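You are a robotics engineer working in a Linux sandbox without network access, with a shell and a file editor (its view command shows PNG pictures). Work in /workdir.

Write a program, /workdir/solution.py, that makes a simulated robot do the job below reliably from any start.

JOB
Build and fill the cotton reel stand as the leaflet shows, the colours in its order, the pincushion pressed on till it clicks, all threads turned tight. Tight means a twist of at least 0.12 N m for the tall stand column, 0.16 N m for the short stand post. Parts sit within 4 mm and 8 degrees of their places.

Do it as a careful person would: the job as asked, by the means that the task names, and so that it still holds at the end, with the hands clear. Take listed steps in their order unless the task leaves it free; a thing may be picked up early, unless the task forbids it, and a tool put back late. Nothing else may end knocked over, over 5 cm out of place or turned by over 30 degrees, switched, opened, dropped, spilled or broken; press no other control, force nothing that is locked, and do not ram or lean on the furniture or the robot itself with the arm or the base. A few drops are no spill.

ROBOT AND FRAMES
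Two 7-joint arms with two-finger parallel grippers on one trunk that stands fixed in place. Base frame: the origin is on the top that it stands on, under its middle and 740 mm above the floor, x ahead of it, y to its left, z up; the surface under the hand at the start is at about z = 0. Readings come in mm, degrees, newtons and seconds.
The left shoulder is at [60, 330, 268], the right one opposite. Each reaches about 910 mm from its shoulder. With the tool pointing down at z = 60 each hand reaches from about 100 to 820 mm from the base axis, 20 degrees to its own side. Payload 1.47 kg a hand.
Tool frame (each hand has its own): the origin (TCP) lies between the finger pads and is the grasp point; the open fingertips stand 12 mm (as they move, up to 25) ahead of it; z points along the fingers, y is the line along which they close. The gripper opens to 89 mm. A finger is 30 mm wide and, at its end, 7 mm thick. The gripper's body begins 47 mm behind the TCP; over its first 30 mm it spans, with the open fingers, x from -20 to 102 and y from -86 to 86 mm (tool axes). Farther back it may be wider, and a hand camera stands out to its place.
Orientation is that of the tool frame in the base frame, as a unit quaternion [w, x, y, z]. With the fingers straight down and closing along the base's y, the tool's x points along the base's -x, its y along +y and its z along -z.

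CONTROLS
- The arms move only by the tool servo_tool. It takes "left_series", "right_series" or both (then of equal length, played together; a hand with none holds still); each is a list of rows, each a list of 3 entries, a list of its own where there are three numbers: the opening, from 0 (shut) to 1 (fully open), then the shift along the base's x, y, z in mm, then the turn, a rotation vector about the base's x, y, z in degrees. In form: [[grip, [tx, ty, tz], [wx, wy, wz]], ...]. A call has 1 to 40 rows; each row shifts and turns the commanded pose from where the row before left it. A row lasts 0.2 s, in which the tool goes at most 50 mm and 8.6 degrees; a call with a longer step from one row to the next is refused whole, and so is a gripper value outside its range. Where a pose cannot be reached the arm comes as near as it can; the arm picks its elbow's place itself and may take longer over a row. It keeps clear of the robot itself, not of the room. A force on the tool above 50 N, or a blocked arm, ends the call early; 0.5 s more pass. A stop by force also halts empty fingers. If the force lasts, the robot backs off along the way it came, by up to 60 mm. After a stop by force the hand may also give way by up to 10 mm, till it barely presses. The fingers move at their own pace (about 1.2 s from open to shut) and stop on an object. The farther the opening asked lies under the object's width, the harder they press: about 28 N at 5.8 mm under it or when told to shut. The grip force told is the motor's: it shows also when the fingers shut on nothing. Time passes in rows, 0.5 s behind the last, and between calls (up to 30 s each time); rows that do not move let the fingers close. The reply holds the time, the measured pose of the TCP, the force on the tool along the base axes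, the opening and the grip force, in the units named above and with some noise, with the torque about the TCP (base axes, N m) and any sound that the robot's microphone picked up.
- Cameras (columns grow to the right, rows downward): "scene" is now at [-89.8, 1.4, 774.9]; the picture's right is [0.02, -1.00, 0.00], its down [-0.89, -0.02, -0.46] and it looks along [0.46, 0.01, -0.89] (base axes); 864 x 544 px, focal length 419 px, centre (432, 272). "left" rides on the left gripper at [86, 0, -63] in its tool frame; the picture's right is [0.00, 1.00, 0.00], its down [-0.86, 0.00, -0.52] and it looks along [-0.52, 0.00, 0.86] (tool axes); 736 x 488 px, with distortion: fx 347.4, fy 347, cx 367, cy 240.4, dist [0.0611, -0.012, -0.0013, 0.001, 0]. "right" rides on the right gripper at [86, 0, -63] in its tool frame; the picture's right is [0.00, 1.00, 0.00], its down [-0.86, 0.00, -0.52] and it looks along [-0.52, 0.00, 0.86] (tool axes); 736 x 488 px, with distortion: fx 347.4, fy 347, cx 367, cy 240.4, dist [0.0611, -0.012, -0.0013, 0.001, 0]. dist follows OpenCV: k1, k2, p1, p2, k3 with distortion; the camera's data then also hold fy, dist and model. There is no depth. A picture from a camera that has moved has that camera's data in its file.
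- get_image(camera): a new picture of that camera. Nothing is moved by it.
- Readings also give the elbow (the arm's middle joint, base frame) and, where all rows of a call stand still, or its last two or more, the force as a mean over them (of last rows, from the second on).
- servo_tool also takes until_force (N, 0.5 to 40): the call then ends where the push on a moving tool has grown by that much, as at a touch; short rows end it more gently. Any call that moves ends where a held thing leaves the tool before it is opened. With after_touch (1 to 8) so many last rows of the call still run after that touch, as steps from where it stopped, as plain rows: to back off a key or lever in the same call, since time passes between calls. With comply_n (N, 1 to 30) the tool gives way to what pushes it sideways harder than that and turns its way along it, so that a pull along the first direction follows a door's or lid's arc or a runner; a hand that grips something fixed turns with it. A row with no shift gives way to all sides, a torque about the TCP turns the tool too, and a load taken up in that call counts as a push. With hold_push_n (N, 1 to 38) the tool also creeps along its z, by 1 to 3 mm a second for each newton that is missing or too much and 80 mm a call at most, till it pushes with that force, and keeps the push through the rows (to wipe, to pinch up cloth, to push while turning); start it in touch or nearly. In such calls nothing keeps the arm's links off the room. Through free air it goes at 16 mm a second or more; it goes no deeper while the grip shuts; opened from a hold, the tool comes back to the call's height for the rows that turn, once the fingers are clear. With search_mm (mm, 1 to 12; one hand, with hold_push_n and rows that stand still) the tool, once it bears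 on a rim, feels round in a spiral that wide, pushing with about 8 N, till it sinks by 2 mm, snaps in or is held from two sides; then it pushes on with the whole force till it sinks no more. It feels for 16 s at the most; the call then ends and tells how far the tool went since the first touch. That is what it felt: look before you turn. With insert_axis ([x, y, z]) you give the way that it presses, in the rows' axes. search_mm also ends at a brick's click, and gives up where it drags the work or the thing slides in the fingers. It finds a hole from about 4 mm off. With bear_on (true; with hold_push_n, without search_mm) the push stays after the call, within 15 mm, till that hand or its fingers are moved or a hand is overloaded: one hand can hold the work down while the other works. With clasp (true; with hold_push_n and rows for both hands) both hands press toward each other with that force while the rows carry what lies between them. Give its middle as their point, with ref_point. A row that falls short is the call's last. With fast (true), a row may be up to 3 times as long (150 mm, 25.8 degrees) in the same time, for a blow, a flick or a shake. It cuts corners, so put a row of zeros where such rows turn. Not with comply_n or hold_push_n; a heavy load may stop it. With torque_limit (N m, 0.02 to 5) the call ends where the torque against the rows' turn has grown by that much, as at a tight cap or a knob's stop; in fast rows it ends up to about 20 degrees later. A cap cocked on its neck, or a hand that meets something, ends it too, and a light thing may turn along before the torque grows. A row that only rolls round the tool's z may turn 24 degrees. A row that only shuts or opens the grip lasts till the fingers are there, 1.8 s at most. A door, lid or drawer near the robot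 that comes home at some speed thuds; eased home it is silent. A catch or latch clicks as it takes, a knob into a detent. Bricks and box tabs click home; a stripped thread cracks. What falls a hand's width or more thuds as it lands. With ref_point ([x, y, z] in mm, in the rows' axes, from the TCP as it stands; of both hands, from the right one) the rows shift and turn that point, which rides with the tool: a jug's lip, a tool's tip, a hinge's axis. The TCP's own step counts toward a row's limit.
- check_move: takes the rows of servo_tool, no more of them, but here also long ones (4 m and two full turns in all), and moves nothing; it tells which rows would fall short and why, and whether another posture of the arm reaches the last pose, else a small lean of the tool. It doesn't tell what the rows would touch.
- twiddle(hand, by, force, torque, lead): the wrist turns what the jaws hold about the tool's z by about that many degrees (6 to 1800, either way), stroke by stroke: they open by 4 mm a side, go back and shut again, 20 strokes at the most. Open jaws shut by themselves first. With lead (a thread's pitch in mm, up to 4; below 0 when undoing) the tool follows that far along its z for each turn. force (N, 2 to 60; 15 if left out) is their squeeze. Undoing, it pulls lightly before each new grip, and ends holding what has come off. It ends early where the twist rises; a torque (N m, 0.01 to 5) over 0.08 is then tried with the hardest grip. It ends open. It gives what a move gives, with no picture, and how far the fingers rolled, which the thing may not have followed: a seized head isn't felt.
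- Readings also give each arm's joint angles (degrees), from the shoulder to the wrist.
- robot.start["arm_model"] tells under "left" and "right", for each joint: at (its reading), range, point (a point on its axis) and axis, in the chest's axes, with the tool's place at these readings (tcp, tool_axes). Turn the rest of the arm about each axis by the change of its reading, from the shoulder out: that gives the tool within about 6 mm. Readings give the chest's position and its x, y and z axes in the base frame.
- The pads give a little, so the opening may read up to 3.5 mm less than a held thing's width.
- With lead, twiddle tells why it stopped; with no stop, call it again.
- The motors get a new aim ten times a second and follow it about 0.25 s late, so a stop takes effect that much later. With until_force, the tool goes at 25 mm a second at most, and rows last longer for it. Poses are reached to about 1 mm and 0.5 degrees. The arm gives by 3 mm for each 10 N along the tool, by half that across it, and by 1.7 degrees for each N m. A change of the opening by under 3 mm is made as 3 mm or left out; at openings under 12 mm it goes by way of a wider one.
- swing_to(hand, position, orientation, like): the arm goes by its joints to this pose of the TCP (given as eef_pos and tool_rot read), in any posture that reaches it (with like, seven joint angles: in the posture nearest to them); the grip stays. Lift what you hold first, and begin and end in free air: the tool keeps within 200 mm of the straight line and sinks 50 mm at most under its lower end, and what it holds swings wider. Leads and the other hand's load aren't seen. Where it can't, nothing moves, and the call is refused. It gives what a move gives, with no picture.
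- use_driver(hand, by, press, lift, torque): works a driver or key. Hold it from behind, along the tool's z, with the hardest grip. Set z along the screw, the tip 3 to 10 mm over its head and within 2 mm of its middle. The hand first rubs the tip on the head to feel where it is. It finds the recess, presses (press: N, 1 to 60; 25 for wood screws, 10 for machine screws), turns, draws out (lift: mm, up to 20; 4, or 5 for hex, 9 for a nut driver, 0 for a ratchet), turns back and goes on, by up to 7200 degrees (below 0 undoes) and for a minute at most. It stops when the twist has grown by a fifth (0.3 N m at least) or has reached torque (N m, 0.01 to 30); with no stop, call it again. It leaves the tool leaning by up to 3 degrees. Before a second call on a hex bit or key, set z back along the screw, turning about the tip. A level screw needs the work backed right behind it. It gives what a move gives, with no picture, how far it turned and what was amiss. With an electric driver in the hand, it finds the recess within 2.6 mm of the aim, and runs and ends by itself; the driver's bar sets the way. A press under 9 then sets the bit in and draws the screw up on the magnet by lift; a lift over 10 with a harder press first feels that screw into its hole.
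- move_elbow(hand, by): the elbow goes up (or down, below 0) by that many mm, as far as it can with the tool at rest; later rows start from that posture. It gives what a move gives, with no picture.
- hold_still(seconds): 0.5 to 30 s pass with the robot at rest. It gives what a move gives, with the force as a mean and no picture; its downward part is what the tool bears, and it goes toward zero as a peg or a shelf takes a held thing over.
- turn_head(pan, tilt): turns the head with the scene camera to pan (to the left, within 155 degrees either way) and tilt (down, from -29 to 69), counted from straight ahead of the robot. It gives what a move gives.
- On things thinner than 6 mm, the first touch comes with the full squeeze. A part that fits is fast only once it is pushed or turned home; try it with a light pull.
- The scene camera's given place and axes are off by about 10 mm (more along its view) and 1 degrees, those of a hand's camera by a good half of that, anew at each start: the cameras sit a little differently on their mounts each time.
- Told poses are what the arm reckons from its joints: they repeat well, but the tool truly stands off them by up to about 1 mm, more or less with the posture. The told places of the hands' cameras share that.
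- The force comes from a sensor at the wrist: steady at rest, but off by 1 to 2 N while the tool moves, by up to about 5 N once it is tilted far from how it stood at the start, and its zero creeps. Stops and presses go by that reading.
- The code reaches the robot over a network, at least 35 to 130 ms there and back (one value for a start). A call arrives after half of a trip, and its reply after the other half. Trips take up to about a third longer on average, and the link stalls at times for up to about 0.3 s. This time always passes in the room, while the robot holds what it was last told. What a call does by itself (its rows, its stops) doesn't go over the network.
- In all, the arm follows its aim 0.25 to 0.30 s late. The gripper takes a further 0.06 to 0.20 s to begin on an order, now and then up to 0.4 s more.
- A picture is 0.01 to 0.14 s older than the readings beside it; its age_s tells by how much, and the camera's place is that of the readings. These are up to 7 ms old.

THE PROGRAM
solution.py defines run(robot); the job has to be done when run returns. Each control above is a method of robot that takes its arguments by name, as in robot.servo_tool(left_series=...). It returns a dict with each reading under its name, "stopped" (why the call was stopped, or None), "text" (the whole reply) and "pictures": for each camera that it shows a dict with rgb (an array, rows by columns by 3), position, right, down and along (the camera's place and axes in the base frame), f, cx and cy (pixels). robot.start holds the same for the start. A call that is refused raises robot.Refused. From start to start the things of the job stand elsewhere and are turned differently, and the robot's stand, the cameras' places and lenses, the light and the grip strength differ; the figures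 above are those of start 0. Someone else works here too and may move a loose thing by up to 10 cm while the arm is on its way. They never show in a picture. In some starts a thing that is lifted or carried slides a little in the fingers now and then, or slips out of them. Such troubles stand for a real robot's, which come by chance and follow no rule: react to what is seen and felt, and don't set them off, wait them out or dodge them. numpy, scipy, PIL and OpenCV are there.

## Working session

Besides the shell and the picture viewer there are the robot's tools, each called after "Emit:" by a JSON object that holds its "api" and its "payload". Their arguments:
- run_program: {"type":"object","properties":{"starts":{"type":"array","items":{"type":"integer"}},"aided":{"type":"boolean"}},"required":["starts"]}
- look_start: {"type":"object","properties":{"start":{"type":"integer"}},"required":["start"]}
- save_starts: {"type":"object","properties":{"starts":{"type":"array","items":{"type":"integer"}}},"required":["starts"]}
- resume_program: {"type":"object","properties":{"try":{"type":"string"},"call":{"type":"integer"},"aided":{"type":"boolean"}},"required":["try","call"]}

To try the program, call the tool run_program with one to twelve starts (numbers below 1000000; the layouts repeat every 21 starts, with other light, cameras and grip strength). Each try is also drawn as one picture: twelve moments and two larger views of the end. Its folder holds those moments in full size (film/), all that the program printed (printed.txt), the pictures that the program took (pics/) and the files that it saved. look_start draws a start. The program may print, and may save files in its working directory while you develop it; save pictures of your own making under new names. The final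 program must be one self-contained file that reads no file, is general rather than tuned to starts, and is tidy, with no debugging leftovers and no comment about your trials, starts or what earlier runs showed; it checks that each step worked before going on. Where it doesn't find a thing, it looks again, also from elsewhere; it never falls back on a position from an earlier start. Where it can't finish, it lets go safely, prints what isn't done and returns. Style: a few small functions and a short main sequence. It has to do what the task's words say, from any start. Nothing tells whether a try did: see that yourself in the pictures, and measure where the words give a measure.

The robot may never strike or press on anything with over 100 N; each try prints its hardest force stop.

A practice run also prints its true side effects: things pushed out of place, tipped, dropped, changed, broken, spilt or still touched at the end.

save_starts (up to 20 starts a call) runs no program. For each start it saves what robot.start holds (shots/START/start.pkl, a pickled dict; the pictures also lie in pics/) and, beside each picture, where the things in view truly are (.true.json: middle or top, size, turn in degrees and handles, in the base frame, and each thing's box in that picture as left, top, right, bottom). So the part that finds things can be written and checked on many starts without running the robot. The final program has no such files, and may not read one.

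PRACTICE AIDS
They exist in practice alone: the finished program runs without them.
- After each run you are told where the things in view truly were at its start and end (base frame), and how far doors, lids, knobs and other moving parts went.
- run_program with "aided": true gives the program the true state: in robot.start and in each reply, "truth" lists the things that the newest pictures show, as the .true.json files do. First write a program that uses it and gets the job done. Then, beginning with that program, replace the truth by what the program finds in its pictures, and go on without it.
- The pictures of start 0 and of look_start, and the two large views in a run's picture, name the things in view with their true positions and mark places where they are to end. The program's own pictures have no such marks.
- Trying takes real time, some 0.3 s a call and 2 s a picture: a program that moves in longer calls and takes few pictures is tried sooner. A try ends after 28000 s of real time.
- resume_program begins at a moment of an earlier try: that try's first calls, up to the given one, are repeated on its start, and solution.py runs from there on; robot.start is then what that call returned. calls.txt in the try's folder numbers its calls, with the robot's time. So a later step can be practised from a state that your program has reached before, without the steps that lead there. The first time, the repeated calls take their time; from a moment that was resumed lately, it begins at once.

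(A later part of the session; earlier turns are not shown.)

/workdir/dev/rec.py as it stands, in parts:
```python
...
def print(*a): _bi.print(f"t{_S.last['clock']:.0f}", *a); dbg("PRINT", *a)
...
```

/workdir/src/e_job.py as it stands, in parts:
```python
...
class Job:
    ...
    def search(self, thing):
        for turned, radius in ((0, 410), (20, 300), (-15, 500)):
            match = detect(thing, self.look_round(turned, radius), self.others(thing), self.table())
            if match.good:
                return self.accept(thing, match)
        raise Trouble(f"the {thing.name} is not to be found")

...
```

Emit:
{"api": "run_program", "payload": {"starts": [42,43,44,45], "aided": true}}

```text
start 42: the program ran to its end; ended at 974 s after 559 calls; force stops 0; side effects: none; picture: runs/019_start42/film.png
truly, at the start (base frame, mm): iron stand foot middle [271.0, -18.0, 16.0], turned -93.0 degrees; brass reel pin middle [352.0, 223.0, 37.0], turned 98.0 degrees; brass reel pin middle [357.0, 189.0, 37.0], turned 98.0 degrees; brass reel pin middle [362.0, 155.0, 37.0], turned 98.0 degrees; brass reel pin middle [367.0, 122.0, 37.0], turned 98.0 degrees; large cotton reel middle [145.0, 212.0, 21.0], turned 39.0 degrees; large cotton reel middle [267.0, 172.0, 21.0], turned -70.0 degrees; large cotton reel middle [103.0, -1.0, 21.0], turned -119.0 degrees; large cotton reel middle [372.0, 347.0, 21.0], turned -65.0 degrees; upper tier plate middle [442.0, 27.0, 21.0], turned -176.0 degrees; small cotton reel middle [349.0, -197.0, 14.0], turned 56.0 degrees; small cotton reel middle [151.0, -146.0, 14.0], turned -157.0 degrees; small cotton reel middle [305.0, -219.0, 14.0], turned 96.0 degrees; small cotton reel middle [295.0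, -144.0, 14.0], turned 44.0 degrees; tall stand column middle [474.0, -240.0, 61.0], turned -83.0 degrees; short stand post middle [208.0, -171.0, 31.0], turned -61.0 degrees
truly, at the end (base frame, mm): iron stand foot middle [271.0, -18.0, 16.0], turned -93.0 degrees; brass reel pin middle [228.0, 30.0, 38.0], turned 167.0 degrees; brass reel pin middle [223.0, -60.0, 38.0], turned 76.0 degrees; brass reel pin middle [313.0, -66.0, 38.0], turned 56.0 degrees; large cotton reel middle [314.0, -66.0, 41.0], turned 78.0 degrees; large cotton reel middle [227.0, 30.0, 41.0], turned -93.0 degrees; large cotton reel middle [222.0, -59.0, 41.0], turned -168.0 degrees; upper tier plate middle [271.0, -18.0, 126.0], turned 179.0 degrees; small cotton reel middle [249.0, 6.0, 127.0], turned 153.0 degrees; small cotton reel middle [295.0, 5.0, 127.0], turned 150.0 degrees; small cotton reel middle [294.0, -41.0, 127.0], turned -167.0 degrees; small cotton reel middle [247.0, -40.0, 127.0], turned 31.0 degrees; tall stand column middle [271.0, -18.0, 81.0], turned -86.0 degrees; short stand post middle [271.0, -18.0, 162.0], turned -55.0 degrees; pincushion middle [271.0, -18.0, 202.0], turned 155.0 degrees
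t604 the fingers missed the upper tier plate
t974 the stand is built

start 43: the program ran to its end; ended at 866 s after 512 calls; force stops 0; side effects: none; picture: runs/019_start43/film.png
truly, at the start (base frame, mm): iron stand foot middle [272.0, -3.0, 16.0], turned -90.0 degrees; brass reel pin middle [383.0, 221.0, 37.0], turned 90.0 degrees; brass reel pin middle [383.0, 187.0, 37.0], turned 90.0 degrees; brass reel pin middle [383.0, 153.0, 37.0], turned 90.0 degrees; brass reel pin middle [383.0, 119.0, 37.0], turned 90.0 degrees; large cotton reel middle [445.0, 103.0, 21.0], turned -4.0 degrees; large cotton reel middle [478.0, 228.0, 21.0], turned -41.0 degrees; large cotton reel middle [446.0, -65.0, 21.0], turned 48.0 degrees; large cotton reel middle [217.0, 196.0, 21.0], turned 29.0 degrees; upper tier plate middle [304.0, -168.0, 21.0], turned 165.0 degrees; small cotton reel middle [102.0, -149.0, 14.0], turned 150.0 degrees; tall stand column middle [407.0, -257.0, 61.0], turned 121.0 degrees; short stand post middle [466.0, -180.0, 31.0], turned -116.0 degrees; pincushion middle [315.0, -372.0, 18.0], turned 169.0 degrees; pin block middle [383.0, 170.0, 11.0], turned -90.0 degrees; reel stand leaflet middle [637.0, -27.0, 133.0], turned -92.0 degrees
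truly, at the end (base frame, mm): iron stand foot middle [272.0, -3.0, 16.0], turned -90.0 degrees; brass reel pin middle [317.0, 42.0, 38.0], turned 60.0 degrees; brass reel pin middle [226.0, -49.0, 38.0], turned 79.0 degrees; brass reel pin middle [317.0, -49.0, 38.0], turned 37.0 degrees; large cotton reel middle [318.0, -49.0, 41.0], turned -54.0 degrees; large cotton reel middle [317.0, 42.0, 41.0], turned 6.0 degrees; large cotton reel middle [227.0, 42.0, 41.0], turned 37.0 degrees; large cotton reel middle [227.0, -49.0, 41.0], turned 29.0 degrees; upper tier plate middle [272.0, -4.0, 126.0], turned -179.0 degrees; small cotton reel middle [102.0, -149.0, 14.0], turned 150.0 degrees; small cotton reel middle [296.0, 20.0, 127.0], turned -30.0 degrees; small cotton reel middle [295.0, -26.0, 127.0], turned 84.0 degrees; tall stand column middle [272.0, -3.0, 81.0], turned 161.0 degrees; short stand post middle [272.0, -3.0, 162.0], turned -147.0 degrees; pincushion middle [315.0, -372.0, 18.0], turned 169.0 degrees
t848 no hand can get at the small white reel
t853 no hand can get at the small white reel
t858 no hand can get at the small white reel
t866 not done: small white reel, small pink reel, pincushion

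start 44: the program ran to its end; ended at 348 s after 277 calls; force stops 0; side effects: reel column is still touched; picture: runs/019_start44/film.png
truly, at the start (base frame, mm): iron stand foot middle [232.0, 290.0, 16.0], turned 179.0 degrees; brass reel pin middle [273.0, 592.0, 37.0], turned 89.0 degrees; brass reel pin middle [272.0, 558.0, 37.0], turned 89.0 degrees; brass reel pin middle [272.0, 524.0, 37.0], turned 89.0 degrees; brass reel pin middle [271.0, 490.0, 37.0], turned 89.0 degrees; large cotton reel middle [308.0, 102.0, 21.0], turned 45.0 degrees; large cotton reel middle [88.0, 548.0, 21.0], turned 154.0 degrees; large cotton reel middle [175.0, 559.0, 21.0], turned -144.0 degrees; large cotton reel middle [498.0, 311.0, 21.0], turned 162.0 degrees; upper tier plate middle [186.0, 472.0, 21.0], turned 177.0 degrees; small cotton reel middle [169.0, 122.0, 14.0], turned -116.0 degrees; small cotton reel middle [455.0, 187.0, 14.0], turned -167.0 degrees; small cotton reel middle [342.0, 160.0, 14.0], turned 80.0 degrees; small cotton reel middle [393.0, 137.0, 14.0], turned 141.0 degrees; tall stand column middle [77.0, 103.0, 61.0], turned -82.0 degrees; short stand post middle [427.0, -73.0, 31.0], turned 39.0 degrees
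truly, at the end (base frame, mm): iron stand foot middle [226.0, 292.0, 16.0], turned -180.0 degrees; brass reel pin middle [272.0, 524.0, 37.0], turned 89.0 degrees; brass reel pin middle [271.0, 490.0, 37.0], turned 89.0 degrees; large cotton reel middle [88.0, 548.0, 21.0], turned 154.0 degrees; large cotton reel middle [175.0, 559.0, 21.0], turned -144.0 degrees; large cotton reel middle [498.0, 311.0, 21.0], turned 162.0 degrees; upper tier plate middle [186.0, 472.0, 21.0], turned 177.0 degrees; small cotton reel middle [169.0, 122.0, 14.0], turned -116.0 degrees; small cotton reel middle [342.0, 160.0, 14.0], turned 80.0 degrees; small cotton reel middle [393.0, 137.0, 14.0], turned 141.0 degrees; tall stand column middle [-128.0, 737.0, 307.0], turned 104.0 degrees
t203 the tall stand column does not go in
t272 the tall stand column does not go in
t340 the tall stand column does not go in
t348 not done: tall stand column, brass pin, brass pin, brass pin, brass pin, large green reel, large blue reel, large yellow reel, large red reel, upper tier plate, short stand post, small white reel, small pink reel, small white reel, small pink reel, pincushion

start 45: the program ran to its end; ended at 1133 s after 657 calls; force stops 0; side effects: none; picture: runs/019_start45/film.png
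truly, at the start (base frame, mm): iron stand foot middle [278.0, -120.0, 16.0], turned -90.0 degrees; brass reel pin middle [357.0, 131.0, 37.0], turned 79.0 degrees; brass reel pin middle [350.0, 97.0, 37.0], turned 79.0 degrees; brass reel pin middle [344.0, 64.0, 37.0], turned 79.0 degrees; brass reel pin middle [338.0, 30.0, 37.0], turned 79.0 degrees; large cotton reel middle [265.0, 12.0, 21.0], turned 71.0 degrees; large cotton reel middle [441.0, 38.0, 21.0], turned -145.0 degrees; large cotton reel middle [262.0, 137.0, 21.0], turned 147.0 degrees; large cotton reel middle [353.0, 232.0, 21.0], turned -45.0 degrees; upper tier plate middle [458.0, -135.0, 21.0], turned -91.0 degrees; small cotton reel middle [125.0, -139.0, 14.0], turned -16.0 degrees; small cotton reel middle [321.0, -297.0, 14.0], turned 1.0 degrees; small cotton reel middle [468.0, -265.0, 14.0], turned 122.0 degrees; small cotton reel middle [368.0, -243.0, 14.0], turned -41.0 degrees; tall stand column middle [275.0, -374.0, 61.0], turned 107.0 degrees; pincushion middle [383.0, -328.0, 18.0], turned -174.0 degrees
truly, at the end (base frame, mm): iron stand foot middle [278.0, -120.0, 16.0], turned -90.0 degrees; large cotton reel middle [323.0, -166.0, 41.0], turned 111.0 degrees; large cotton reel middle [324.0, -76.0, 41.0], turned -175.0 degrees; large cotton reel middle [232.0, -166.0, 41.0], turned -135.0 degrees; tall stand column middle [278.0, -120.0, 81.0], turned 168.0 degrees; pincushion middle [383.0, -328.0, 18.0], turned -174.0 degrees
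t910 the small pink reel is not in its place
t1010 the small pink reel is not to be found
t1124 the small pink reel is not to be found
t1132 not done: small pink reel, pincushion
```

```bash
cd /workdir; cut -c1-170 runs/019_start42/log.txt | sed -n '30,175p'; tail -1 runs/019_start4*/log.txt
```

```text
   #38 image right
   #39 t52 servo r [269.  -18.5 179.7] f [-0.2 -0.2 -0.1] tz 0.00 w 88.8    
   #41 image right
   #42 t55 servo r [268.9 -19.6 279.8] f [0.1 0.  0.1] tz 0.00 w 88.8    
   #44 image right
   #45 t59 swing r [ 459.8 -338.1  300.3] f [ 0.3 -0.1 -0.1] tz 0.01 w 88.8    [ -1 -15   0 121   0  74   0]
   #46 t61 swing r [ 272.5 -668.6  299.8] f [ 0.1 -0.1  0.1] tz 0.01 w 88.8    [-56 -15  -2 121   0  74   0]
   #47 t64 swing r [-129.2 -738.1  330.4] f [-0.1  0.  -0.2] tz 0.00 w 88.8    [-116   -6    1  106    0   79    0]
   #48 t68 swing l [277.9 665.6 299.9] f [-0.3  0.4 -0.3] tz 0.00 w 88.8    [ -55  -15   -1  121    0   74 -110]
   #49 t70 swing l [459.7 323.7 300.2] f [-0.3  0.6  0.2] tz 0.00 w 88.8    [   1  -15    0  121    0   74 -110]
   #50 t73 swing l [272.2 -16.6 299.7] f [-0.3  0.5 -0.5] tz 0.00 w 88.8    [  57  -14    1  120    0   74 -110]
   #51 t73 servo l [270.6 -16.8 280. ] f [-0.3  0.4  0. ] tz 0.00 w 88.8    
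   #53 image left
   #54 t77 servo l [270.9 -17.5 180.3] f [-0.6 -0.1 -0.2] tz 0.00 w 88.8    
   #56 image left
   #57 t80 servo l [271.3 -16.7 259.4] f [-0.6  0.3  0.2] tz 0.01 w 88.8    
   #59 image left
   #60 t82 servo l [271.1 -17.5 180.1] f [-0.1  0.7 -0.2] tz 0.00 w 88.8    
   #62 image left
   #63 t86 servo l [271.6 -16.5 179.9] f [-0.5  0.7 -0.2] tz 0.00 w 88.8    
   #65 image left
   #66 t89 servo l [271.6 -17.4 180.2] f [-0.3  0.6 -0.3] tz 0.01 w 88.8    
   #68 image left
   #69 t91 servo l [271.2 -17.  280. ] f [-0.4  0.4 -0.4] tz 0.00 w 88.8    
   #71 image left
   detect tall stand column [ 475.2 -239.     0. ] e0.46 c0.62 true-est [-1.2 -1.   0. ] tilt 0
   detect upper tier plate [441.6  28.1   0. ] e0.47 c0.60 true-est [ 0.4 -1.1  0. ] tilt 0 dyaw -0.0
   detect pin block [359.  172.7   0. ] e0.50 c0.82 
   detect pincushion [ 406.2 -309.4    0. ] e0.56 c0.66 
   detect short stand post [ 209.1 -170.7    0. ] e0.45 c0.66 true-est [-1.1 -0.3  0.5] tilt 0
   detect large green reel [266.6 171.6   0. ] e0.58 c0.83 true-est [0.4 0.4 0. ] tilt 0
   detect large blue reel [145.3 211.3   0. ] e0.60 c0.77 true-est [-0.3  0.7  0. ] tilt 0
   detect large yellow reel [371.3 346.5   0. ] e0.56 c0.84 true-est [0.7 0.5 0. ] tilt 0
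   detect large red reel [104.2  -1.    0. ] e0.57 c0.81 true-est [-1.2  0.   0. ] tilt 0
   detect small white reel [ 151.9 -145.5    0. ] e0.50 c0.89 true-est [-0.9 -0.5  0. ] tilt 0
   detect small pink reel [ 305.9 -217.7    0. ] e0.56 c0.85 true-est [-0.9 -1.3  0. ] tilt 0
   detect small white reel [ 296.  -143.7    0. ] e0.49 c0.95 true-est [-1.  -0.3  0. ] tilt 0
   detect small pink reel [ 350.1 -195.9    0. ] e0.55 c0.82 true-est [-1.1 -1.1  0. ] tilt 0
FETCH t92 tall stand column tall stand column
   #72 t110 swing l [460.5 325.1 299.8] f [-0.4  0.3 -0.1] tz 0.00 w 88.8    [  2 -15  -1 121   0  74   0]
   #73 t112 swing l [277.9 664.9 300.4] f [-0.2  0.7 -0.2] tz 0.00 w 88.8    [-55 -15  -2 121  -1  75   0]
   #74 t115 swing l [-129.   737.8  329.8] f [-0.4  0.5  0. ] tz 0.00 w 88.8    [-116   -6    1  106    0   79    0]
   #75 t118 swing r [ 309.8 -643.3  300.5] f [ 0.1  0.1 -0.1] tz 0.00 w 88.8    [-50 -15  -2 121  -1  74 -47]
   #76 t120 swing r [ 474.3 -238.8  300.1] f [ 0.   0.  -0.3] tz 0.00 w 88.8    [ 16 -11  -3 116  -1  74 -47]
   #78 t122 servo r [ 476.9 -238.9  164.7] f [-0.3 -0.1 -0.1] tz 0.01 w 39.2    
   #80 image right
   fit tall stand column 2+0 d [ 0.5 -0.   0. ] [0. 0. 0.] e0.42 c0.57 true-est [-1.7 -1.   0. ] tilt 0
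   #81 t124 servo r [ 474.6 -239.   154.2] f [-0.1  0.   0. ] tz 0.01 w 39.2    
   #82 t128 servo r [ 476.2 -238.9   88.3] f [ 0.1 -0.3  0.1] tz 0.01 w 39.2 5    
   #83 t129 servo r [ 476.  -238.7   80.2] f [-0.1 -0.3 -0.4] tz 0.00 w 39.2 5    
   #84 t130 servo r [ 476.1 -238.9   80.2] f [ 0.  -0.2  0. ] tz 0.01 w 25.6    
   #85 t132 servo r [ 475.5 -239.   109.9] f [-0.2 -0.2 -0.7] tz 0.00 w 25.6    
AIM t132 right tall stand column
   #86 t133 servo r [ 475.8 -239.   299.7] f [-0.1 -0.2 -1. ] tz 0.01 w 25.6    
   #87 t135 swing r [270.7 -17.  300.4] f [ 0.3 -0.1 -0.8] tz 0.01 w 25.6    [ 56 -20   0 125   0  75  -1]
   #89 t137 servo r [271.  -17.4 162. ] f [ 0.  -0.1 -0.8] tz 0.01 w 25.6    
   #91 image right
   fit tall stand column 2+0 d [-0.  -0.1  0. ] [0. 0. 0.] e0.48 c0.40 true-est [-0.7 -1.2 -0. ] tilt 0
   fit foot 2+1 d [0.4 0.2 0. ] [0.  0.  0.1] e0.65 c0.53 true-est [-0.2 -0.7  6. ] tilt 0 dyaw -0.1
INSERT t138 right tall stand column
   #92 t139 servo r [271.8 -17.  123.6] f [ 0.   0.  -0.6] tz 0.00 w 25.6    
   #93 t140 servo r [271.2 -16.6 116.5] f [ 0.1 -0.2 -0.7] tz 0.01 w 25.6    
   #94 t142 servo r [271.3 -16.6 105.3] f [ 0.7 -0.5  0.1] tz 0.00 w 25.6 7    
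SCREW t142 right tall stand column
   #95 t205 twidd r [271.  -17.3 102.8] f [ 0.2 -0.5 -0.1] tz 0.01 w 38.4 1800 20 0.28 1.25   1060.0 
   #96 t260 twidd r [271.4 -16.8 100.8] f [ 0.  -0.4 -0.1] tz 0.01 w 38.4 1800 20 0.28 1.25 the twist at the wrist rose to the torque asked for  374.0 
   #97 t262 servo r [271.4 -16.8 100.8] f [ 0.  -0.4  0. ] tz 0.00 w 25.6    
   #98 t263 servo r [271.5 -16.8 100.8] f [ 0.3 -0.5  0.2] tz 0.35 w 25.6    
   #99 t264 servo r [271.6 -16.7 100.8] f [ 0.5 -0.5  0. ] tz 0.37 w 25.6    
   #100 t265 servo r [271.7 -16.7 100.8] f [ 0.5 -0.5  0.2] tz 0.32 w 26.0    
   #101 t267 servo r [271.7 -16.7 100.8] f [ 0.3 -0.8  0.1] tz 0.31 w 26.0    
CONFIRM t267 right tall stand column
   #102 t268 servo r [271.7 -16.7 100.7] f [-0.1 -0.5 -0.1] tz 0.01 w 34.8    
   #103 t269 servo r [271. -17. 131.] f [-0.1 -0.6 -0.1] tz 0.01 w 34.8    
   #104 t270 servo r [271.  -16.8 186. ] f [ 0.1 -0.4 -0.2] tz 0.01 w 34.8    
   #106 image right
   fit foot 2+1 d [-0.2  0.3  0. ] [0.  0.  0.2] e0.54 c0.65 true-est [-0.  -1.1  6. ] tilt 0 dyaw -0.3
   fit tall stand column 2+0 d [0.4 0.2 0. ] [0. 0. 0.] e0.39 c0.32 true-est [-0.4 -1.3  0. ] tilt 0
FETCH t271 brass pin brass pin
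   #107 t273 servo r [271.1 -17.2 300.3] f [ 0.1 -0.4  0.1] tz 0.01 w 34.8    
   #108 t275 swing r [ 460.6 -336.   299.9] f [ 0.1 -0.2  0. ] tz 0.01 w 34.8    [ -1 -15   0 121   0  74   0]
   #109 t278 swing r [ 272.2 -669.5  299.9] f [-0.1 -0.3 -0.5] tz 0.01 w 34.8    [-56 -15  -2 121   0  74   0]
   #110 t280 swing r [-129.8 -737.6  329.7] f [ 0.1 -0.3 -0.1] tz 0.01 w 34.8    [-116   -6    1  106    0   79    0]
   #111 t283 swing l [330.3 624.4 299.9] f [0.  0.4 0.3] tz -0.01 w 88.8    [-46 -15  -1 121   0  74 -61]
   #112 t286 swing l [352.4 223.3 299.7] f [-0.4  0.3  0.2] tz 0.00 w 88.8    [ 20 -33   0 135   0  78 -62]
   #114 t287 servo l [351.  223.8 152.8] f [-0.1  0.4  0. ] tz 0.00 w 20.0    
   #116 image left
   fit pin block 2+1 d [ 0.9 -0.7  0. ] [0. 0. 0.] e0.48 c0.86 
   fit brass pin 2+0 d [0.1 0.6 0. ] [0. 0. 0.] e0.53 c0.37 true-est [-0.7 -0.   0. ] tilt 0
   #117 t289 servo l [352.8 222.9 103. ] f [-0.3  0.5  0. ] tz 0.00 w 20.0    
   #118 t291 servo l [352.9 222.9  75.7] f [-0.3  1.   0.2] tz -0.01 w 20.0 5    
   #119 t292 servo l [352.6 223.1  68. ] f [-0.1  0.5  0. ] tz 0.00 w 20.0 5    
   #120 t293 servo l [352.6 223.1  67.9] f [0.  0.5 0. ] tz 0.00 w 6.8    
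   #121 t295 servo l [352.6 222.8  98.5] f [ 0.1  0.6 -0.5] tz -0.01 w 6.8    
AIM t295 left brass pin
   #122 t296 servo l [351.9 223.1 299.4] f [ 0.   0.8 -0.2] tz 0.00 w 6.8    
   #123 t298 swing l [318.3  26.1 299.3] f [-0.2  0.7 -0.5] tz 0.00 w 6.8    [ 48 -16   1 121   0  74 -53]
   #125 t299 servo l [318.6  26.4 118.7] f [-0.3  0.3 -0.4] tz -0.01 w 6.8    
   #127 image left
   fit brass pin 2+0 d [ 0.8  1.5 -0. ] [0. 0. 0.] e0.62 c0.20 true-est [-0.9 -1.6  0. ] tilt 0
   fit foot 2+1 d [-0.3 -1.1  0. ] [ 0.   0.  -0.2] e0.47 c0.49 true-est [0.3 0.  6. ] tilt 0 dyaw -0.1
INSERT t300 left brass pin
   #128 t302 servo l [317.4  23.1  94.3] f [-0.1  0.7  0. ] tz 0.00 w 6.8    
   #129 t303 servo l [317.6  23.1  87.4] f [-0.2  0.6 -0.1] tz 0.00 w 6.8    
   #130 t304 servo l [317.9  23.6  82.5] f [-0.5  1.3  0.8] tz 0.00 w 6.8 3 stopped in row 5 (left hand): touch   
   #131 t305 servo l [317.7  24.1  86.7] f [-0.1  0.8  0.3] tz 0.00 w 6.8    
   #132 t306 servo l [317.8  24.   86.8] f [-0.1  0.8  0. ] tz 0.00 w 6.8    
   #133 t308 servo l [318.5  24.4  76.3] f [-0.1  0.9 -0.5] tz 0.00 w 6.8 3    
   #134 t309 servo l [318.   24.8  69. ] f [-0.5  0.7  0.8] tz 0.00 w 6.8 6 stopped in row 3 (left hand): touch   
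CONFIRM t309 left brass pin
   #135 t310 servo l [318.   24.8  68.9] f [0.  0.4 0.1] tz 0.00 w 16.0    
   #136 t311 servo l [317.6  25.3  98.5] f [-0.2  0.5 -0.1] tz 0.00 w 16.0    
   #137 t312 servo l [317.9  24.9 153.6] f [-0.3  1.  -0.1] tz 0.00 w 16.0    
   #139 image left
   fit foot 2+1 d [ 0.2 -0.6  0. ] [0.  0.  0.2] e0.47 c0.62 true-est [0.1 0.6 6. ] tilt 0 dyaw -0.4
   fit brass pin 0+2 d [0. 0. 0.] [-0.4  0.1 -0. ] e0.63 c0.39 true-est [-0.2  0.3  0. ] tilt 0
FETCH t313 brass pin brass pin
   #140 t315 servo l [318.   25.7 300. ] f [ 0.   0.7 -0.7] tz 0.00 w 16.0    
   #141 t317 swing l [358.  187.9 300. ] f [0.1 0.4 0. ] tz -0.01 w 16.0    [ 26 -29   0 132   0  77 -56]
   #143 t320 servo l [357.4 189.3 152.2] f [0.2 0.7 0. ] tz -0.01 w 20.8    
   #145 image left
   fit pin block 2+1 d [-0.2  0.1  0. ] [ 0.   0.  -0.1] e0.51 c0.89 
   fit brass pin 2+0 d [0.1 0.  0. ] [0. 0. 0.] e0.59 c0.43 true-est [-0.4  0.1  0. ] tilt 0
   #146 t322 servo l [357.6 189.4 103.5] f [-0.4  0.4  0.1] tz -0.01 w 20.8    
   #147 t324 servo l [356.9 188.9  75.5] f [0.1 0.6 0. ] tz 0.00 w 20.8 5    
   #148 t324 servo l [356.9 188.6  68.1] f [-0.2  1.   0.2] tz -0.01 w 20.8 5    
   #149 t326 servo l [356.8 188.6  68.1] f [-0.1  0.9  0.2] tz 0.00 w 6.8    
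   #150 t327 servo l [357.2 188.4  98.2] f [-0.2  0.8 -0.2] tz -0.01 w 6.8    
AIM t327 left brass pin
   #151 t329 servo l [357.5 188.8 300.3] f [ 0.   0.6 -0.3] tz 0.00 w 6.8    
   #152 t332 swing l [228.2  29.1 300.4] f [-0.1  0.9  0. ] tz 0.00 w 6.8    [ 58 -26   2 130   1  76  47]
   #154 t333 servo l [228.2  29.3 117.1] f [0.  1.2 0.1] tz -0.01 w 6.8    
   #156 image left
   fit brass pin 2+0 d [-1.9  0.9 -0. ] [0. 0. 0.] e0.61 c0.23 true-est [ 2.1 -0.9  0.6] tilt 0
   fit foot 2+1 d [-0.3  1.4  0. ] [ 0.   0.  -0.3] e0.46 c0.72 true-est [ 0.4 -0.8  6. ] tilt 0 dyaw -0.1
INSERT t334 left brass pin
   #157 t335 servo l [230.   29.   94.9] f [-0.3  0.8  0.3] tz 0.00 w 6.8    
   #158 t336 servo l [229.4  29.2  87. ] f [-0.2  1.  -0.1] tz 0.00 w 6.8    
   #159 t338 servo l [230.3  30.4  82.8] f [-0.1  1.3  0.8] tz 0.00 w 6.8 3 stopped in row 5 (left hand): touch   
   #160 t339 servo l [230.   30.3  88.1] f [0.  0.8 0.2] tz 0.00 w 6.8    
   #161 t339 servo l [228.5  29.8  86.8] f [-0.1  0.8  0.1] tz -0.01 w 6.8    
   #162 t341 servo l [228.5  29.9  75.9] f [0.  1.1 0.2] tz 0.00 w 6.8 3    
   #163 t343 servo l [228.5  29.7  68.8] f [-0.3  1.3  1.2] tz 0.00 w 6.8 6 stopped in row 3 (left hand): touch   
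CONFIRM t343 left brass pin
   #164 t344 servo l [228.5  29.7  68.8] f [0.  0.9 0.2] tz 0.00 w 16.0    
   #165 t345 servo l [228.4  30.2  98.6] f [-0.1  1.   0. ] tz 0.00 w 16.0    tail: option used in invalid context -- 1
```

View /workdir/runs/019_start42/film.png

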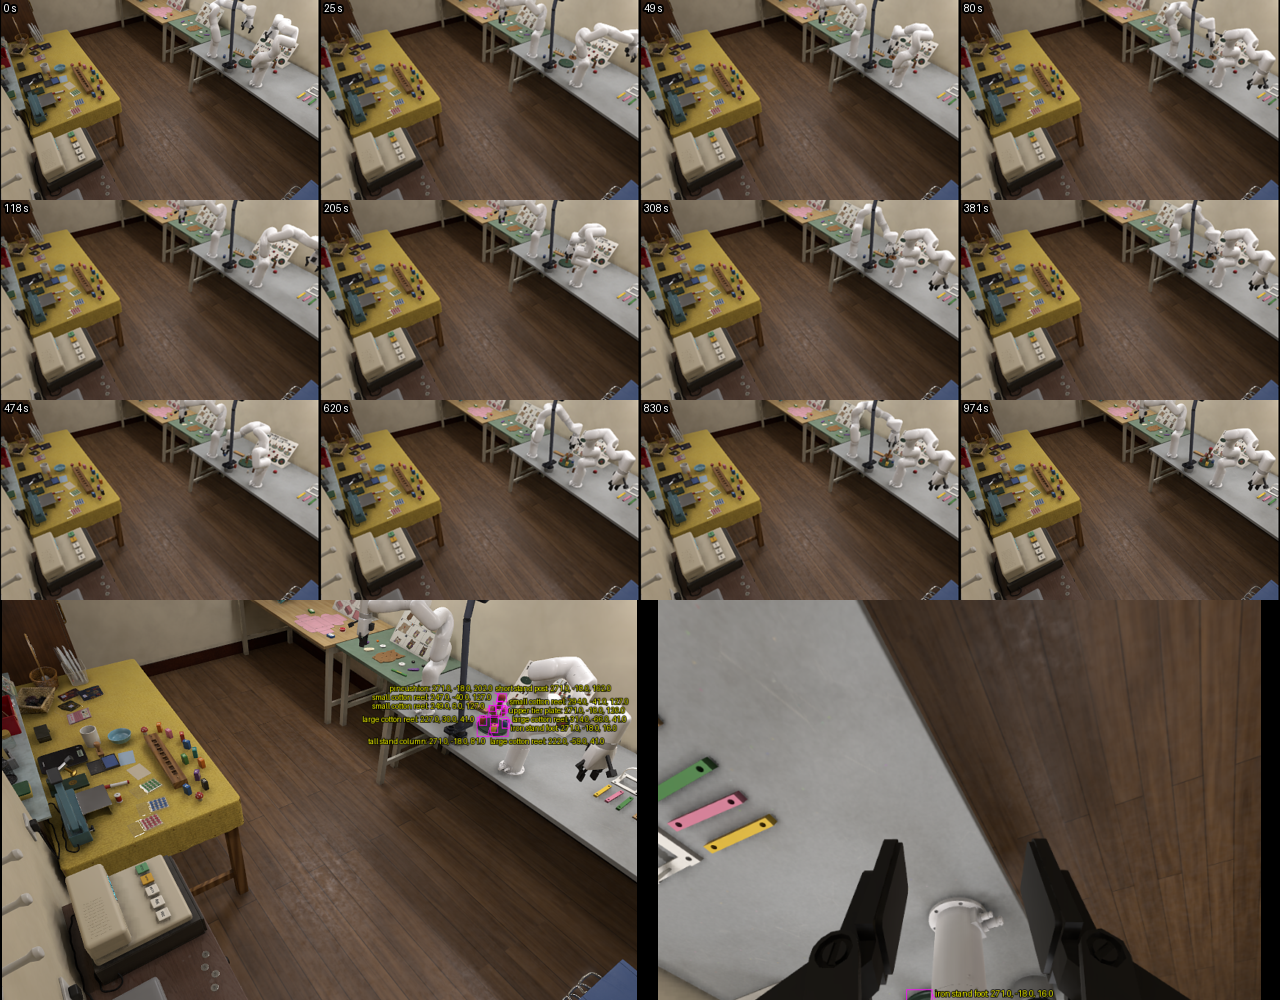

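```bash
cd /workdir && cat > dev/sumlog.py <<'EOF'
import sys,re,glob
for pat in sys.argv[1:]:
  for f in sorted(glob.glob(f'/workdir/runs/{pat}*/log.txt')):
    out=[];ph='';n=0
    for l in open(f):
        w=l.split()
        if not w: continue
        if w[0] in('FETCH','AIM','INSERT','SCREW','PRESS','CONFIRM','SEARCH','SURVEY') or w[0].isupper() and w[0]!='REFUSED':
            if ph=='INSERT': out.append(f'x{n}')
            ph=w[0];n=0
            if ph=='AIM': out.append('| '+w[2][0].upper()+':'+''.join(x[:3] for x in w[-2:]))
            if ph=='PRINT': out.append('<<'+' '.join(w[1:])[:70]+'>>')
            if ph=='SEARCH': out.append('SEARCH')
        elif ph=='INSERT' and re.search(r'w [\d.]+ (3|7) ',l): n+=1
        elif 'REFUSED' in l: out.append('REF')
        elif ' check ' in l: out.append('chk')
        elif w[0]=='wall' and w[1]!='start': out.append(f'wall {float(w[1]):.0f} cpu {float(w[3]):.0f}')
        if w[0]=='fit':
            e=float(re.search(r' e(-?[\d.]+)',l)[1]);c=float(re.search(r' c(-?[\d.]+)',l)[1])
            if e<.33 or c<.12: out.append(f'({ph[:3]} {w[1][:4]} e{e} c{c})')
    print(f.split('/')[-2],' '.join(out))
EOF
python3 dev/sumlog.py 019; echo; grep -B14 -A1 "missed" runs/019_start42/log.txt | cut -c1-170; echo; grep -B6 -m1 "no hand" runs/019_start43/log.txt | cut -c1-330; echo;  grep -A26 -m1 "^FETCH" runs/019_start44/log.txt | cut -c1-200
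```

```text
019_start42 | R:stacol x1 | L:brapin x2 | L:brapin x2 | L:brapin x2 | L:brapin x1 | L:greree x1 REF REF | R:bluree x1 | L:yelree x1 | R:redree x1 <<the fingers missed the upper tier plate>> (FET uppe e0.01 c0.16) | L:tiepla x1 | L:stapos (AIM tall e0.37 c-0.02) x1 | L:whiree (AIM smal e0.47 c0.02) x1 | R:pinree x1 (CON smal e0.3 c0.9) | R:whiree (AIM smal e0.54 c-0.06) x1 | R:pinree x1 | R:rigpin x1 <<the stand is built>> wall 862 cpu 42
019_start43 | R:stacol x1 | L:brapin (AIM bras e0.71 c0.1) x2 | L:brapin x2 | R:brapin x1 | L:brapin x1 | L:greree x1 | R:bluree x1 | R:yelree x1 | L:redree x1 | R:tiepla x1 | R:stapos (AIM tall e0.34 c0.07) x1 | L:whiree (AIM smal e0.44 c0.02) x1 | L:pinree x1 REF REF REF REF REF REF chk chk REF REF REF chk <<no hand can get at the small white reel>> REF REF REF REF REF REF chk chk REF REF REF chk <<no hand can get at the small white reel>> REF REF REF REF REF REF chk chk REF REF REF chk <<no hand can get at the small white reel>> <<not done: small white reel, small pink reel, pincushion>> wall 752 cpu 33
019_start44 | L:stacol x19 <<the tall stand column does not go in>> | L:stacol (AIM tall e0.25 c0.33) x19 <<the tall stand column does not go in>> | L:stacol (AIM tall e0.23 c0.35) x19 <<the tall stand column does not go in>> <<not done: tall stand column, brass pin, brass pin, brass pin, brass pi>> wall 268 cpu 25
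019_start45 | R:stacol x1 | R:brapin x1 | R:brapin x2 | L:brapin x1 | L:brapin x1 | R:greree (AIM larg e0.58 c0.09) x1 | R:bluree x1 | L:yelree x1 | L:redree x1 | R:tiepla x1 REF REF REF | L:stapos REF x1 | R:whiree (AIM smal e0.53 c-0.08) x1 | R:pinree x1 | R:whiree (AIM smal e0.59 c-0.08) x1 (CON smal e0.32 c0.73) | L:pinree x1 (CON smal e0.0 c0.0) <<the small pink reel is not in its place>> SEARCH <<the small pink reel is not to be found>> SEARCH <<the small pink reel is not to be found>> <<not done: small pink reel, pincushion>> wall 928 cpu 41

   #342 t582 servo r [228.9  32.9 300.5] f [ 0.   0.  -0.3] tz 0.01 w 41.2    
   #343 t584 swing r [ 458.1 -290.4  299.9] f [-0.1 -0.4  0. ] tz 0.01 w 41.2    [  6 -15   0 121   0  74   0]
   #344 t586 swing r [ 291.1 -656.2  299.9] f [-0.2 -0.1 -0.3] tz 0.01 w 41.2    [-55 -15   0 121   0  74   0]
   #345 t588 swing r [-130.  -737.6  330. ] f [-0.4 -0.3 -0.3] tz 0.01 w 41.2    [-117   -6    2  106    0   80    0]
   #346 t592 swing l [373.6 579.1 299.7] f [0.3 1.6 0.5] tz 0.00 w 40.8    [-38 -15   0 121   0  74 -48]
   #347 t594 swing l [440.3  28.1 299.3] f [0.4 1.4 0.4] tz 0.00 w 40.8    [ 25   1  14 104   0  75 -47]
   #349 t595 servo l [442.5  28.6 120.6] f [0.4 1.6 0.3] tz -0.02 w 40.8    
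   #351 image left
   fit upper tier plate 2+1 d [-0.1 -0.4  0. ] [ 0.   0.  -0.3] e0.52 c0.50 true-est [ 0.5 -0.6  0. ] tilt 0 dyaw 0.3
   #352 t598 servo l [442.   27.6  73.6] f [0.7 0.9 0.3] tz 0.00 w 40.8    
   #353 t600 servo l [441.7  27.7  43.3] f [0.5 1.4 0.6] tz 0.00 w 40.8 5    
   #354 t602 servo l [441.4  26.5  35. ] f [0.3 1.6 0.6] tz -0.01 w 40.8 5    
   #355 t603 servo l [441.4  26.5  35. ] f [0.3 1.6 0.5] tz -0.01 w 0.0    
   #356 t604 servo l [441.4  26.4  34.9] f [0.3 1.5 0.3] tz -0.01 w 36.0    
PRINT the fingers missed the upper tier plate
FETCH t604 upper tier plate upper tier plate

   #468 check left hand would fall short: row 1, 2, 3, 4, 5, 6, 7, 8 (row 1: the arm would meet the other arm; short by 31.0 mm and 0.0 degrees; another posture of the arm reaches the last pose)
   REFUSED swing_to [ 212.7 -303.7  300. ] it found no way there; nothing moved
   REFUSED swing_to [ 217.  -303.7  300. ] it found no way there; nothing moved
   REFUSED swing_to [ 215.7 -302.9  300. ] it found no way there; nothing moved
   #469 t848 swing l [ 217.3 -304.4  300.1] f [ 1.  -0.2 -0.1] tz -0.01 w 31.6    [ 66  37   9  56   9  84 102]
   #470 check left hand would fall short: row 1, 2, 3, 4, 5, 6, 7, 8 (row 1: the arm would meet the other arm; short by 21.0 mm and 0.0 degrees; another posture of the arm reaches the last pose)
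PRINT no hand can get at the small white reel

FETCH t104 tall stand column tall stand column
   #73 t121 swing l [ 77.4 104.  300.3] f [-0.1  0.1  0.1] tz 0.01 w 88.8    [ 83 -51   2 145   1  86   9]
   #75 t123 servo l [ 77.1 104.5 164.9] f [0. 0. 0.] tz 0.02 w 39.7    
   #77 image left
   fit tall stand column 2+0 d [-0.6  0.   0. ] [0. 0. 0.] e0.39 c0.52 true-est [ 0.3 -0.9  0. ] tilt 0
   #78 t125 servo l [ 77.1 104.  154.2] f [-0.1  0.2  0. ] tz 0.02 w 39.7    
   #79 t128 servo l [ 77.  103.6  87.7] f [ 0.4 -0.1  0.1] tz 0.01 w 39.7 5    
   #80 t130 servo l [ 76.8 104.1  79.9] f [0.  0.2 0.2] tz 0.01 w 39.7 5    
   #81 t131 servo l [ 76.8 104.2  80. ] f [0.1 0.5 0.5] tz 0.00 w 25.6    
   #82 t132 servo l [ 76.8 103.7 110.7] f [ 0.1  0.1 -0.3] tz 0.01 w 25.6    
AIM t132 left tall stand column
   #83 t134 servo l [ 76.8 104.1 299.3] f [ 0.2  0.2 -0.4] tz 0.01 w 25.6    
   #84 t136 swing l [231.9 291.7 299.6] f [ 0.1  0.3 -0.3] tz 0.01 w 25.6    [ 12 -63   0 149   0  94  -3]
   #86 t138 servo l [231.2 290.3 162.5] f [ 0.   0.2 -0.2] tz 0.01 w 25.6    
   #88 image left
   fit tall stand column 2+0 d [ 1.6 -0.2  0. ] [0. 0. 0.] e0.36 c0.39 true-est [-1.  -0.3 -5.6] tilt 1
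   fit foot 2+1 d [-0.2  0.2  0. ] [0. 0. 0.] e0.71 c0.68 true-est [ 0.1 -1.1  6. ] tilt 0 dyaw -0.3
INSERT t139 left tall stand column
   #89 t140 servo l [230.3 290.8 123.7] f [-0.4  0.1 -0.6] tz 0.00 w 25.6    
   #90 t141 servo l [230.5 291.1 116.6] f [ 0.1  0.  -0.4] tz 0.01 w 25.6    
   #91 t142 servo l [231.1 291.  110.5] f [0.5 0.1 0.6] tz 0.02 w 25.6 7 stopped in row 5 (left hand): touch   
   #92 t143 servo l [229.8 290.5 115.2] f [-0.7  0.2 -0.5] tz 0.01 w 25.6    
   #93 t144 servo l [229.3 291.5 116.4] f [ 0.  -0.4 -0.2] tz 0.01 w 25.6    
   #94 t147 servo l [229.  291.3 110.4] f [-0.4 -0.3  0.5] tz 0.01 w 25.6 7 stopped in row 6 (left hand): touch   
   #95 t148 servo l [229.  291.  115.4] f [ 0.   0.1 -0.5] tz 0.01 w 25.6    
   #96 t149 servo l [229.9 291.  115.3] f [-2.6  0.6 -1. ] tz 0.01 w 25.6    
   #97 t150 servo l [230.1 290.7 109.9] f [-3.6  0.4 -1.8] tz 0.03 w 25.6 7 stopped in row 5 (left hand): touch   
```

```bash
cd /workdir && grep -B32 -A12 "not in its place" runs/019_start45/log.txt | cut -c1-190
```

```text
   #480 t876 swing r [-130.7 -737.6  330.4] f [ 0.6 -0.5 -0.4] tz 0.00 w 31.5    [-117   -6    2  106    0   80    0]
   #481 t878 swing l [321.4 632.3 299.7] f [-0.1 -0.3  0.6] tz 0.02 w 33.6    [-51 -16   2 121   0  74   7]
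   #482 t880 swing l [443.7 217.  299.8] f [-0.1 -0.5  0.5] tz 0.03 w 33.6    [ 16 -15   0 121   0  74   7]
   #483 t882 swing l [ 124.7 -139.3  300.3] f [ 0.4 -0.5  0.5] tz 0.03 w 33.6    [ 74  -1   8 106   0  75   7]
   #485 t884 servo l [ 126.5 -138.8  119. ] f [ 0.4 -0.2  0.8] tz 0.04 w 36.3    
   #487 image left
   fit small pink reel 2+0 d [-0.2 -0.1  0. ] [0. 0. 0.] e0.59 c0.78 true-est [-0.3  0.1  0. ] tilt 0
   #488 t887 servo l [ 124.9 -140.4   69.6] f [ 0.1 -1.1  0.7] tz 0.02 w 36.3    
   #489 t889 servo l [ 125.9 -138.1   41.9] f [ 0.2 -0.4  0.6] tz 0.03 w 36.3 5    
   #490 t890 servo l [ 125.6 -139.7   33.3] f [ 0.1 -0.3  0.7] tz 0.03 w 36.3 5    
   #491 t891 servo l [ 125.6 -139.8   33.5] f [ 0.2 -0.4  0.8] tz 0.03 w 22.9    
   #492 t892 servo l [ 125.2 -139.8   63.7] f [ 0.3 -0.4  0. ] tz 0.03 w 22.9    
AIM t892 left small pink reel
   #493 t894 servo l [ 125.3 -139.5  301. ] f [ 0.1 -0.6  0.1] tz 0.03 w 22.9    
   #494 t896 swing l [256.6 -98.3 300. ] f [ 0.  -0.7  0.4] tz 0.04 w 22.9    [ 65  -1   0 107   0  75  20]
   #496 t897 servo l [255.3 -99.3 214.9] f [ 0.2 -0.8  0.1] tz 0.03 w 22.9    
   #498 image left
   fit small pink reel 2+0 d [-0.  -0.3  0. ] [0. 0. 0.] e0.46 c0.79 true-est [-0.6  0.3  0.1] tilt 0
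   fit foot 2+1 d [-0.2  0.   0. ] [0.  0.  0.1] e0.47 c0.53 true-est [-0.2  0.8  6. ] tilt 0 dyaw 0.2
   fit upper tier plate 2+1 d [-0.   0.3  0. ] [0.  0.  1.2] e0.45 c0.66 true-est [0.5 0.7 0. ] tilt 0 dyaw -1.0
INSERT t898 left small pink reel
   #499 t900 servo l [255.8 -99.1 192.5] f [ 0.3 -0.4  0.5] tz 0.02 w 22.9    
   #500 t901 servo l [255.1 -98.2 184.4] f [ 0.  -0.6  0.4] tz 0.03 w 22.9    
   #501 t903 servo l [255.3 -98.9 173.7] f [ 0.2 -0.3  0.6] tz 0.03 w 22.9 7    
   #502 t905 servo l [254.9 -98.6 146.6] f [-0.1  0.   1.1] tz 0.03 w 22.9 10 stopped in row 8 (left hand): touch   
CONFIRM t905 left small pink reel
   #503 t906 servo l [254.9 -98.6 146.5] f [-0.3 -0.3  0.8] tz 0.04 w 31.9    
   #504 t908 servo l [254.6 -98.3 176.8] f [-0.1 -0.6  0.1] tz 0.03 w 31.9    
   #505 t908 servo l [254.9 -99.1 231.3] f [ 0.2 -0.2  0.1] tz 0.04 w 31.9    
   #507 image left
   fit foot 2+1 d [ 0.1 -0.1  0. ] [ 0.   0.  -0.2] e0.49 c0.49 true-est [-0.2  0.8  6. ] tilt 0 dyaw 0.4
   fit small pink reel 2+0 d [0. 0. 0.] [0. 0. 0.] e0.00 c0.00 true-est [-0.9  0.5  0. ] tilt 0
PRINT the small pink reel is not in its place
FETCH t910 small pink reel small pink reel
SEARCH t910 small pink reel
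   #508 t911 servo l [254.4 -98.3 299.7] f [-0.1 -0.4  0.1] tz 0.04 w 31.9    
   #509 t913 swing l [264.9 -24.6 329.9] f [-0.5 -0.9  0.3] tz 0.08 w 31.9    [ 58 -26   1 129   1  61  -1]
   #511 image left
   #512 t916 swing l [461.5 245.7 330.2] f [ 0.  -0.5  0.1] tz 0.05 w 31.9    [  0 -26  10 129   6  61  -5]
   #514 image left
   #515 t919 swing l [396.9 564.  330.3] f [ 0.1 -0.1  0.3] tz 0.03 w 31.9    [-24 -26  -9 129  -5  61   4]
   #517 image left
   #518 t923 swing l [165.5 716.1 299.9] f [ 0.1 -0.5  0.4] tz 0.03 w 31.9    [-74 -15  -1 121   0  74   0]
   #519 t925 swing l [-130.8  737.8  330.1] f [-0.1 -0.4  0.4] tz 0.03 w 31.9    [-118   -6    2  106    0   79    0]
   #520 t926 swing r [ 163.3 -716.3  300.3] f [ 0.6 -0.4 -0.8] tz -0.02 w 31.5    [-88 -28  11 135   6  57  -5]
```

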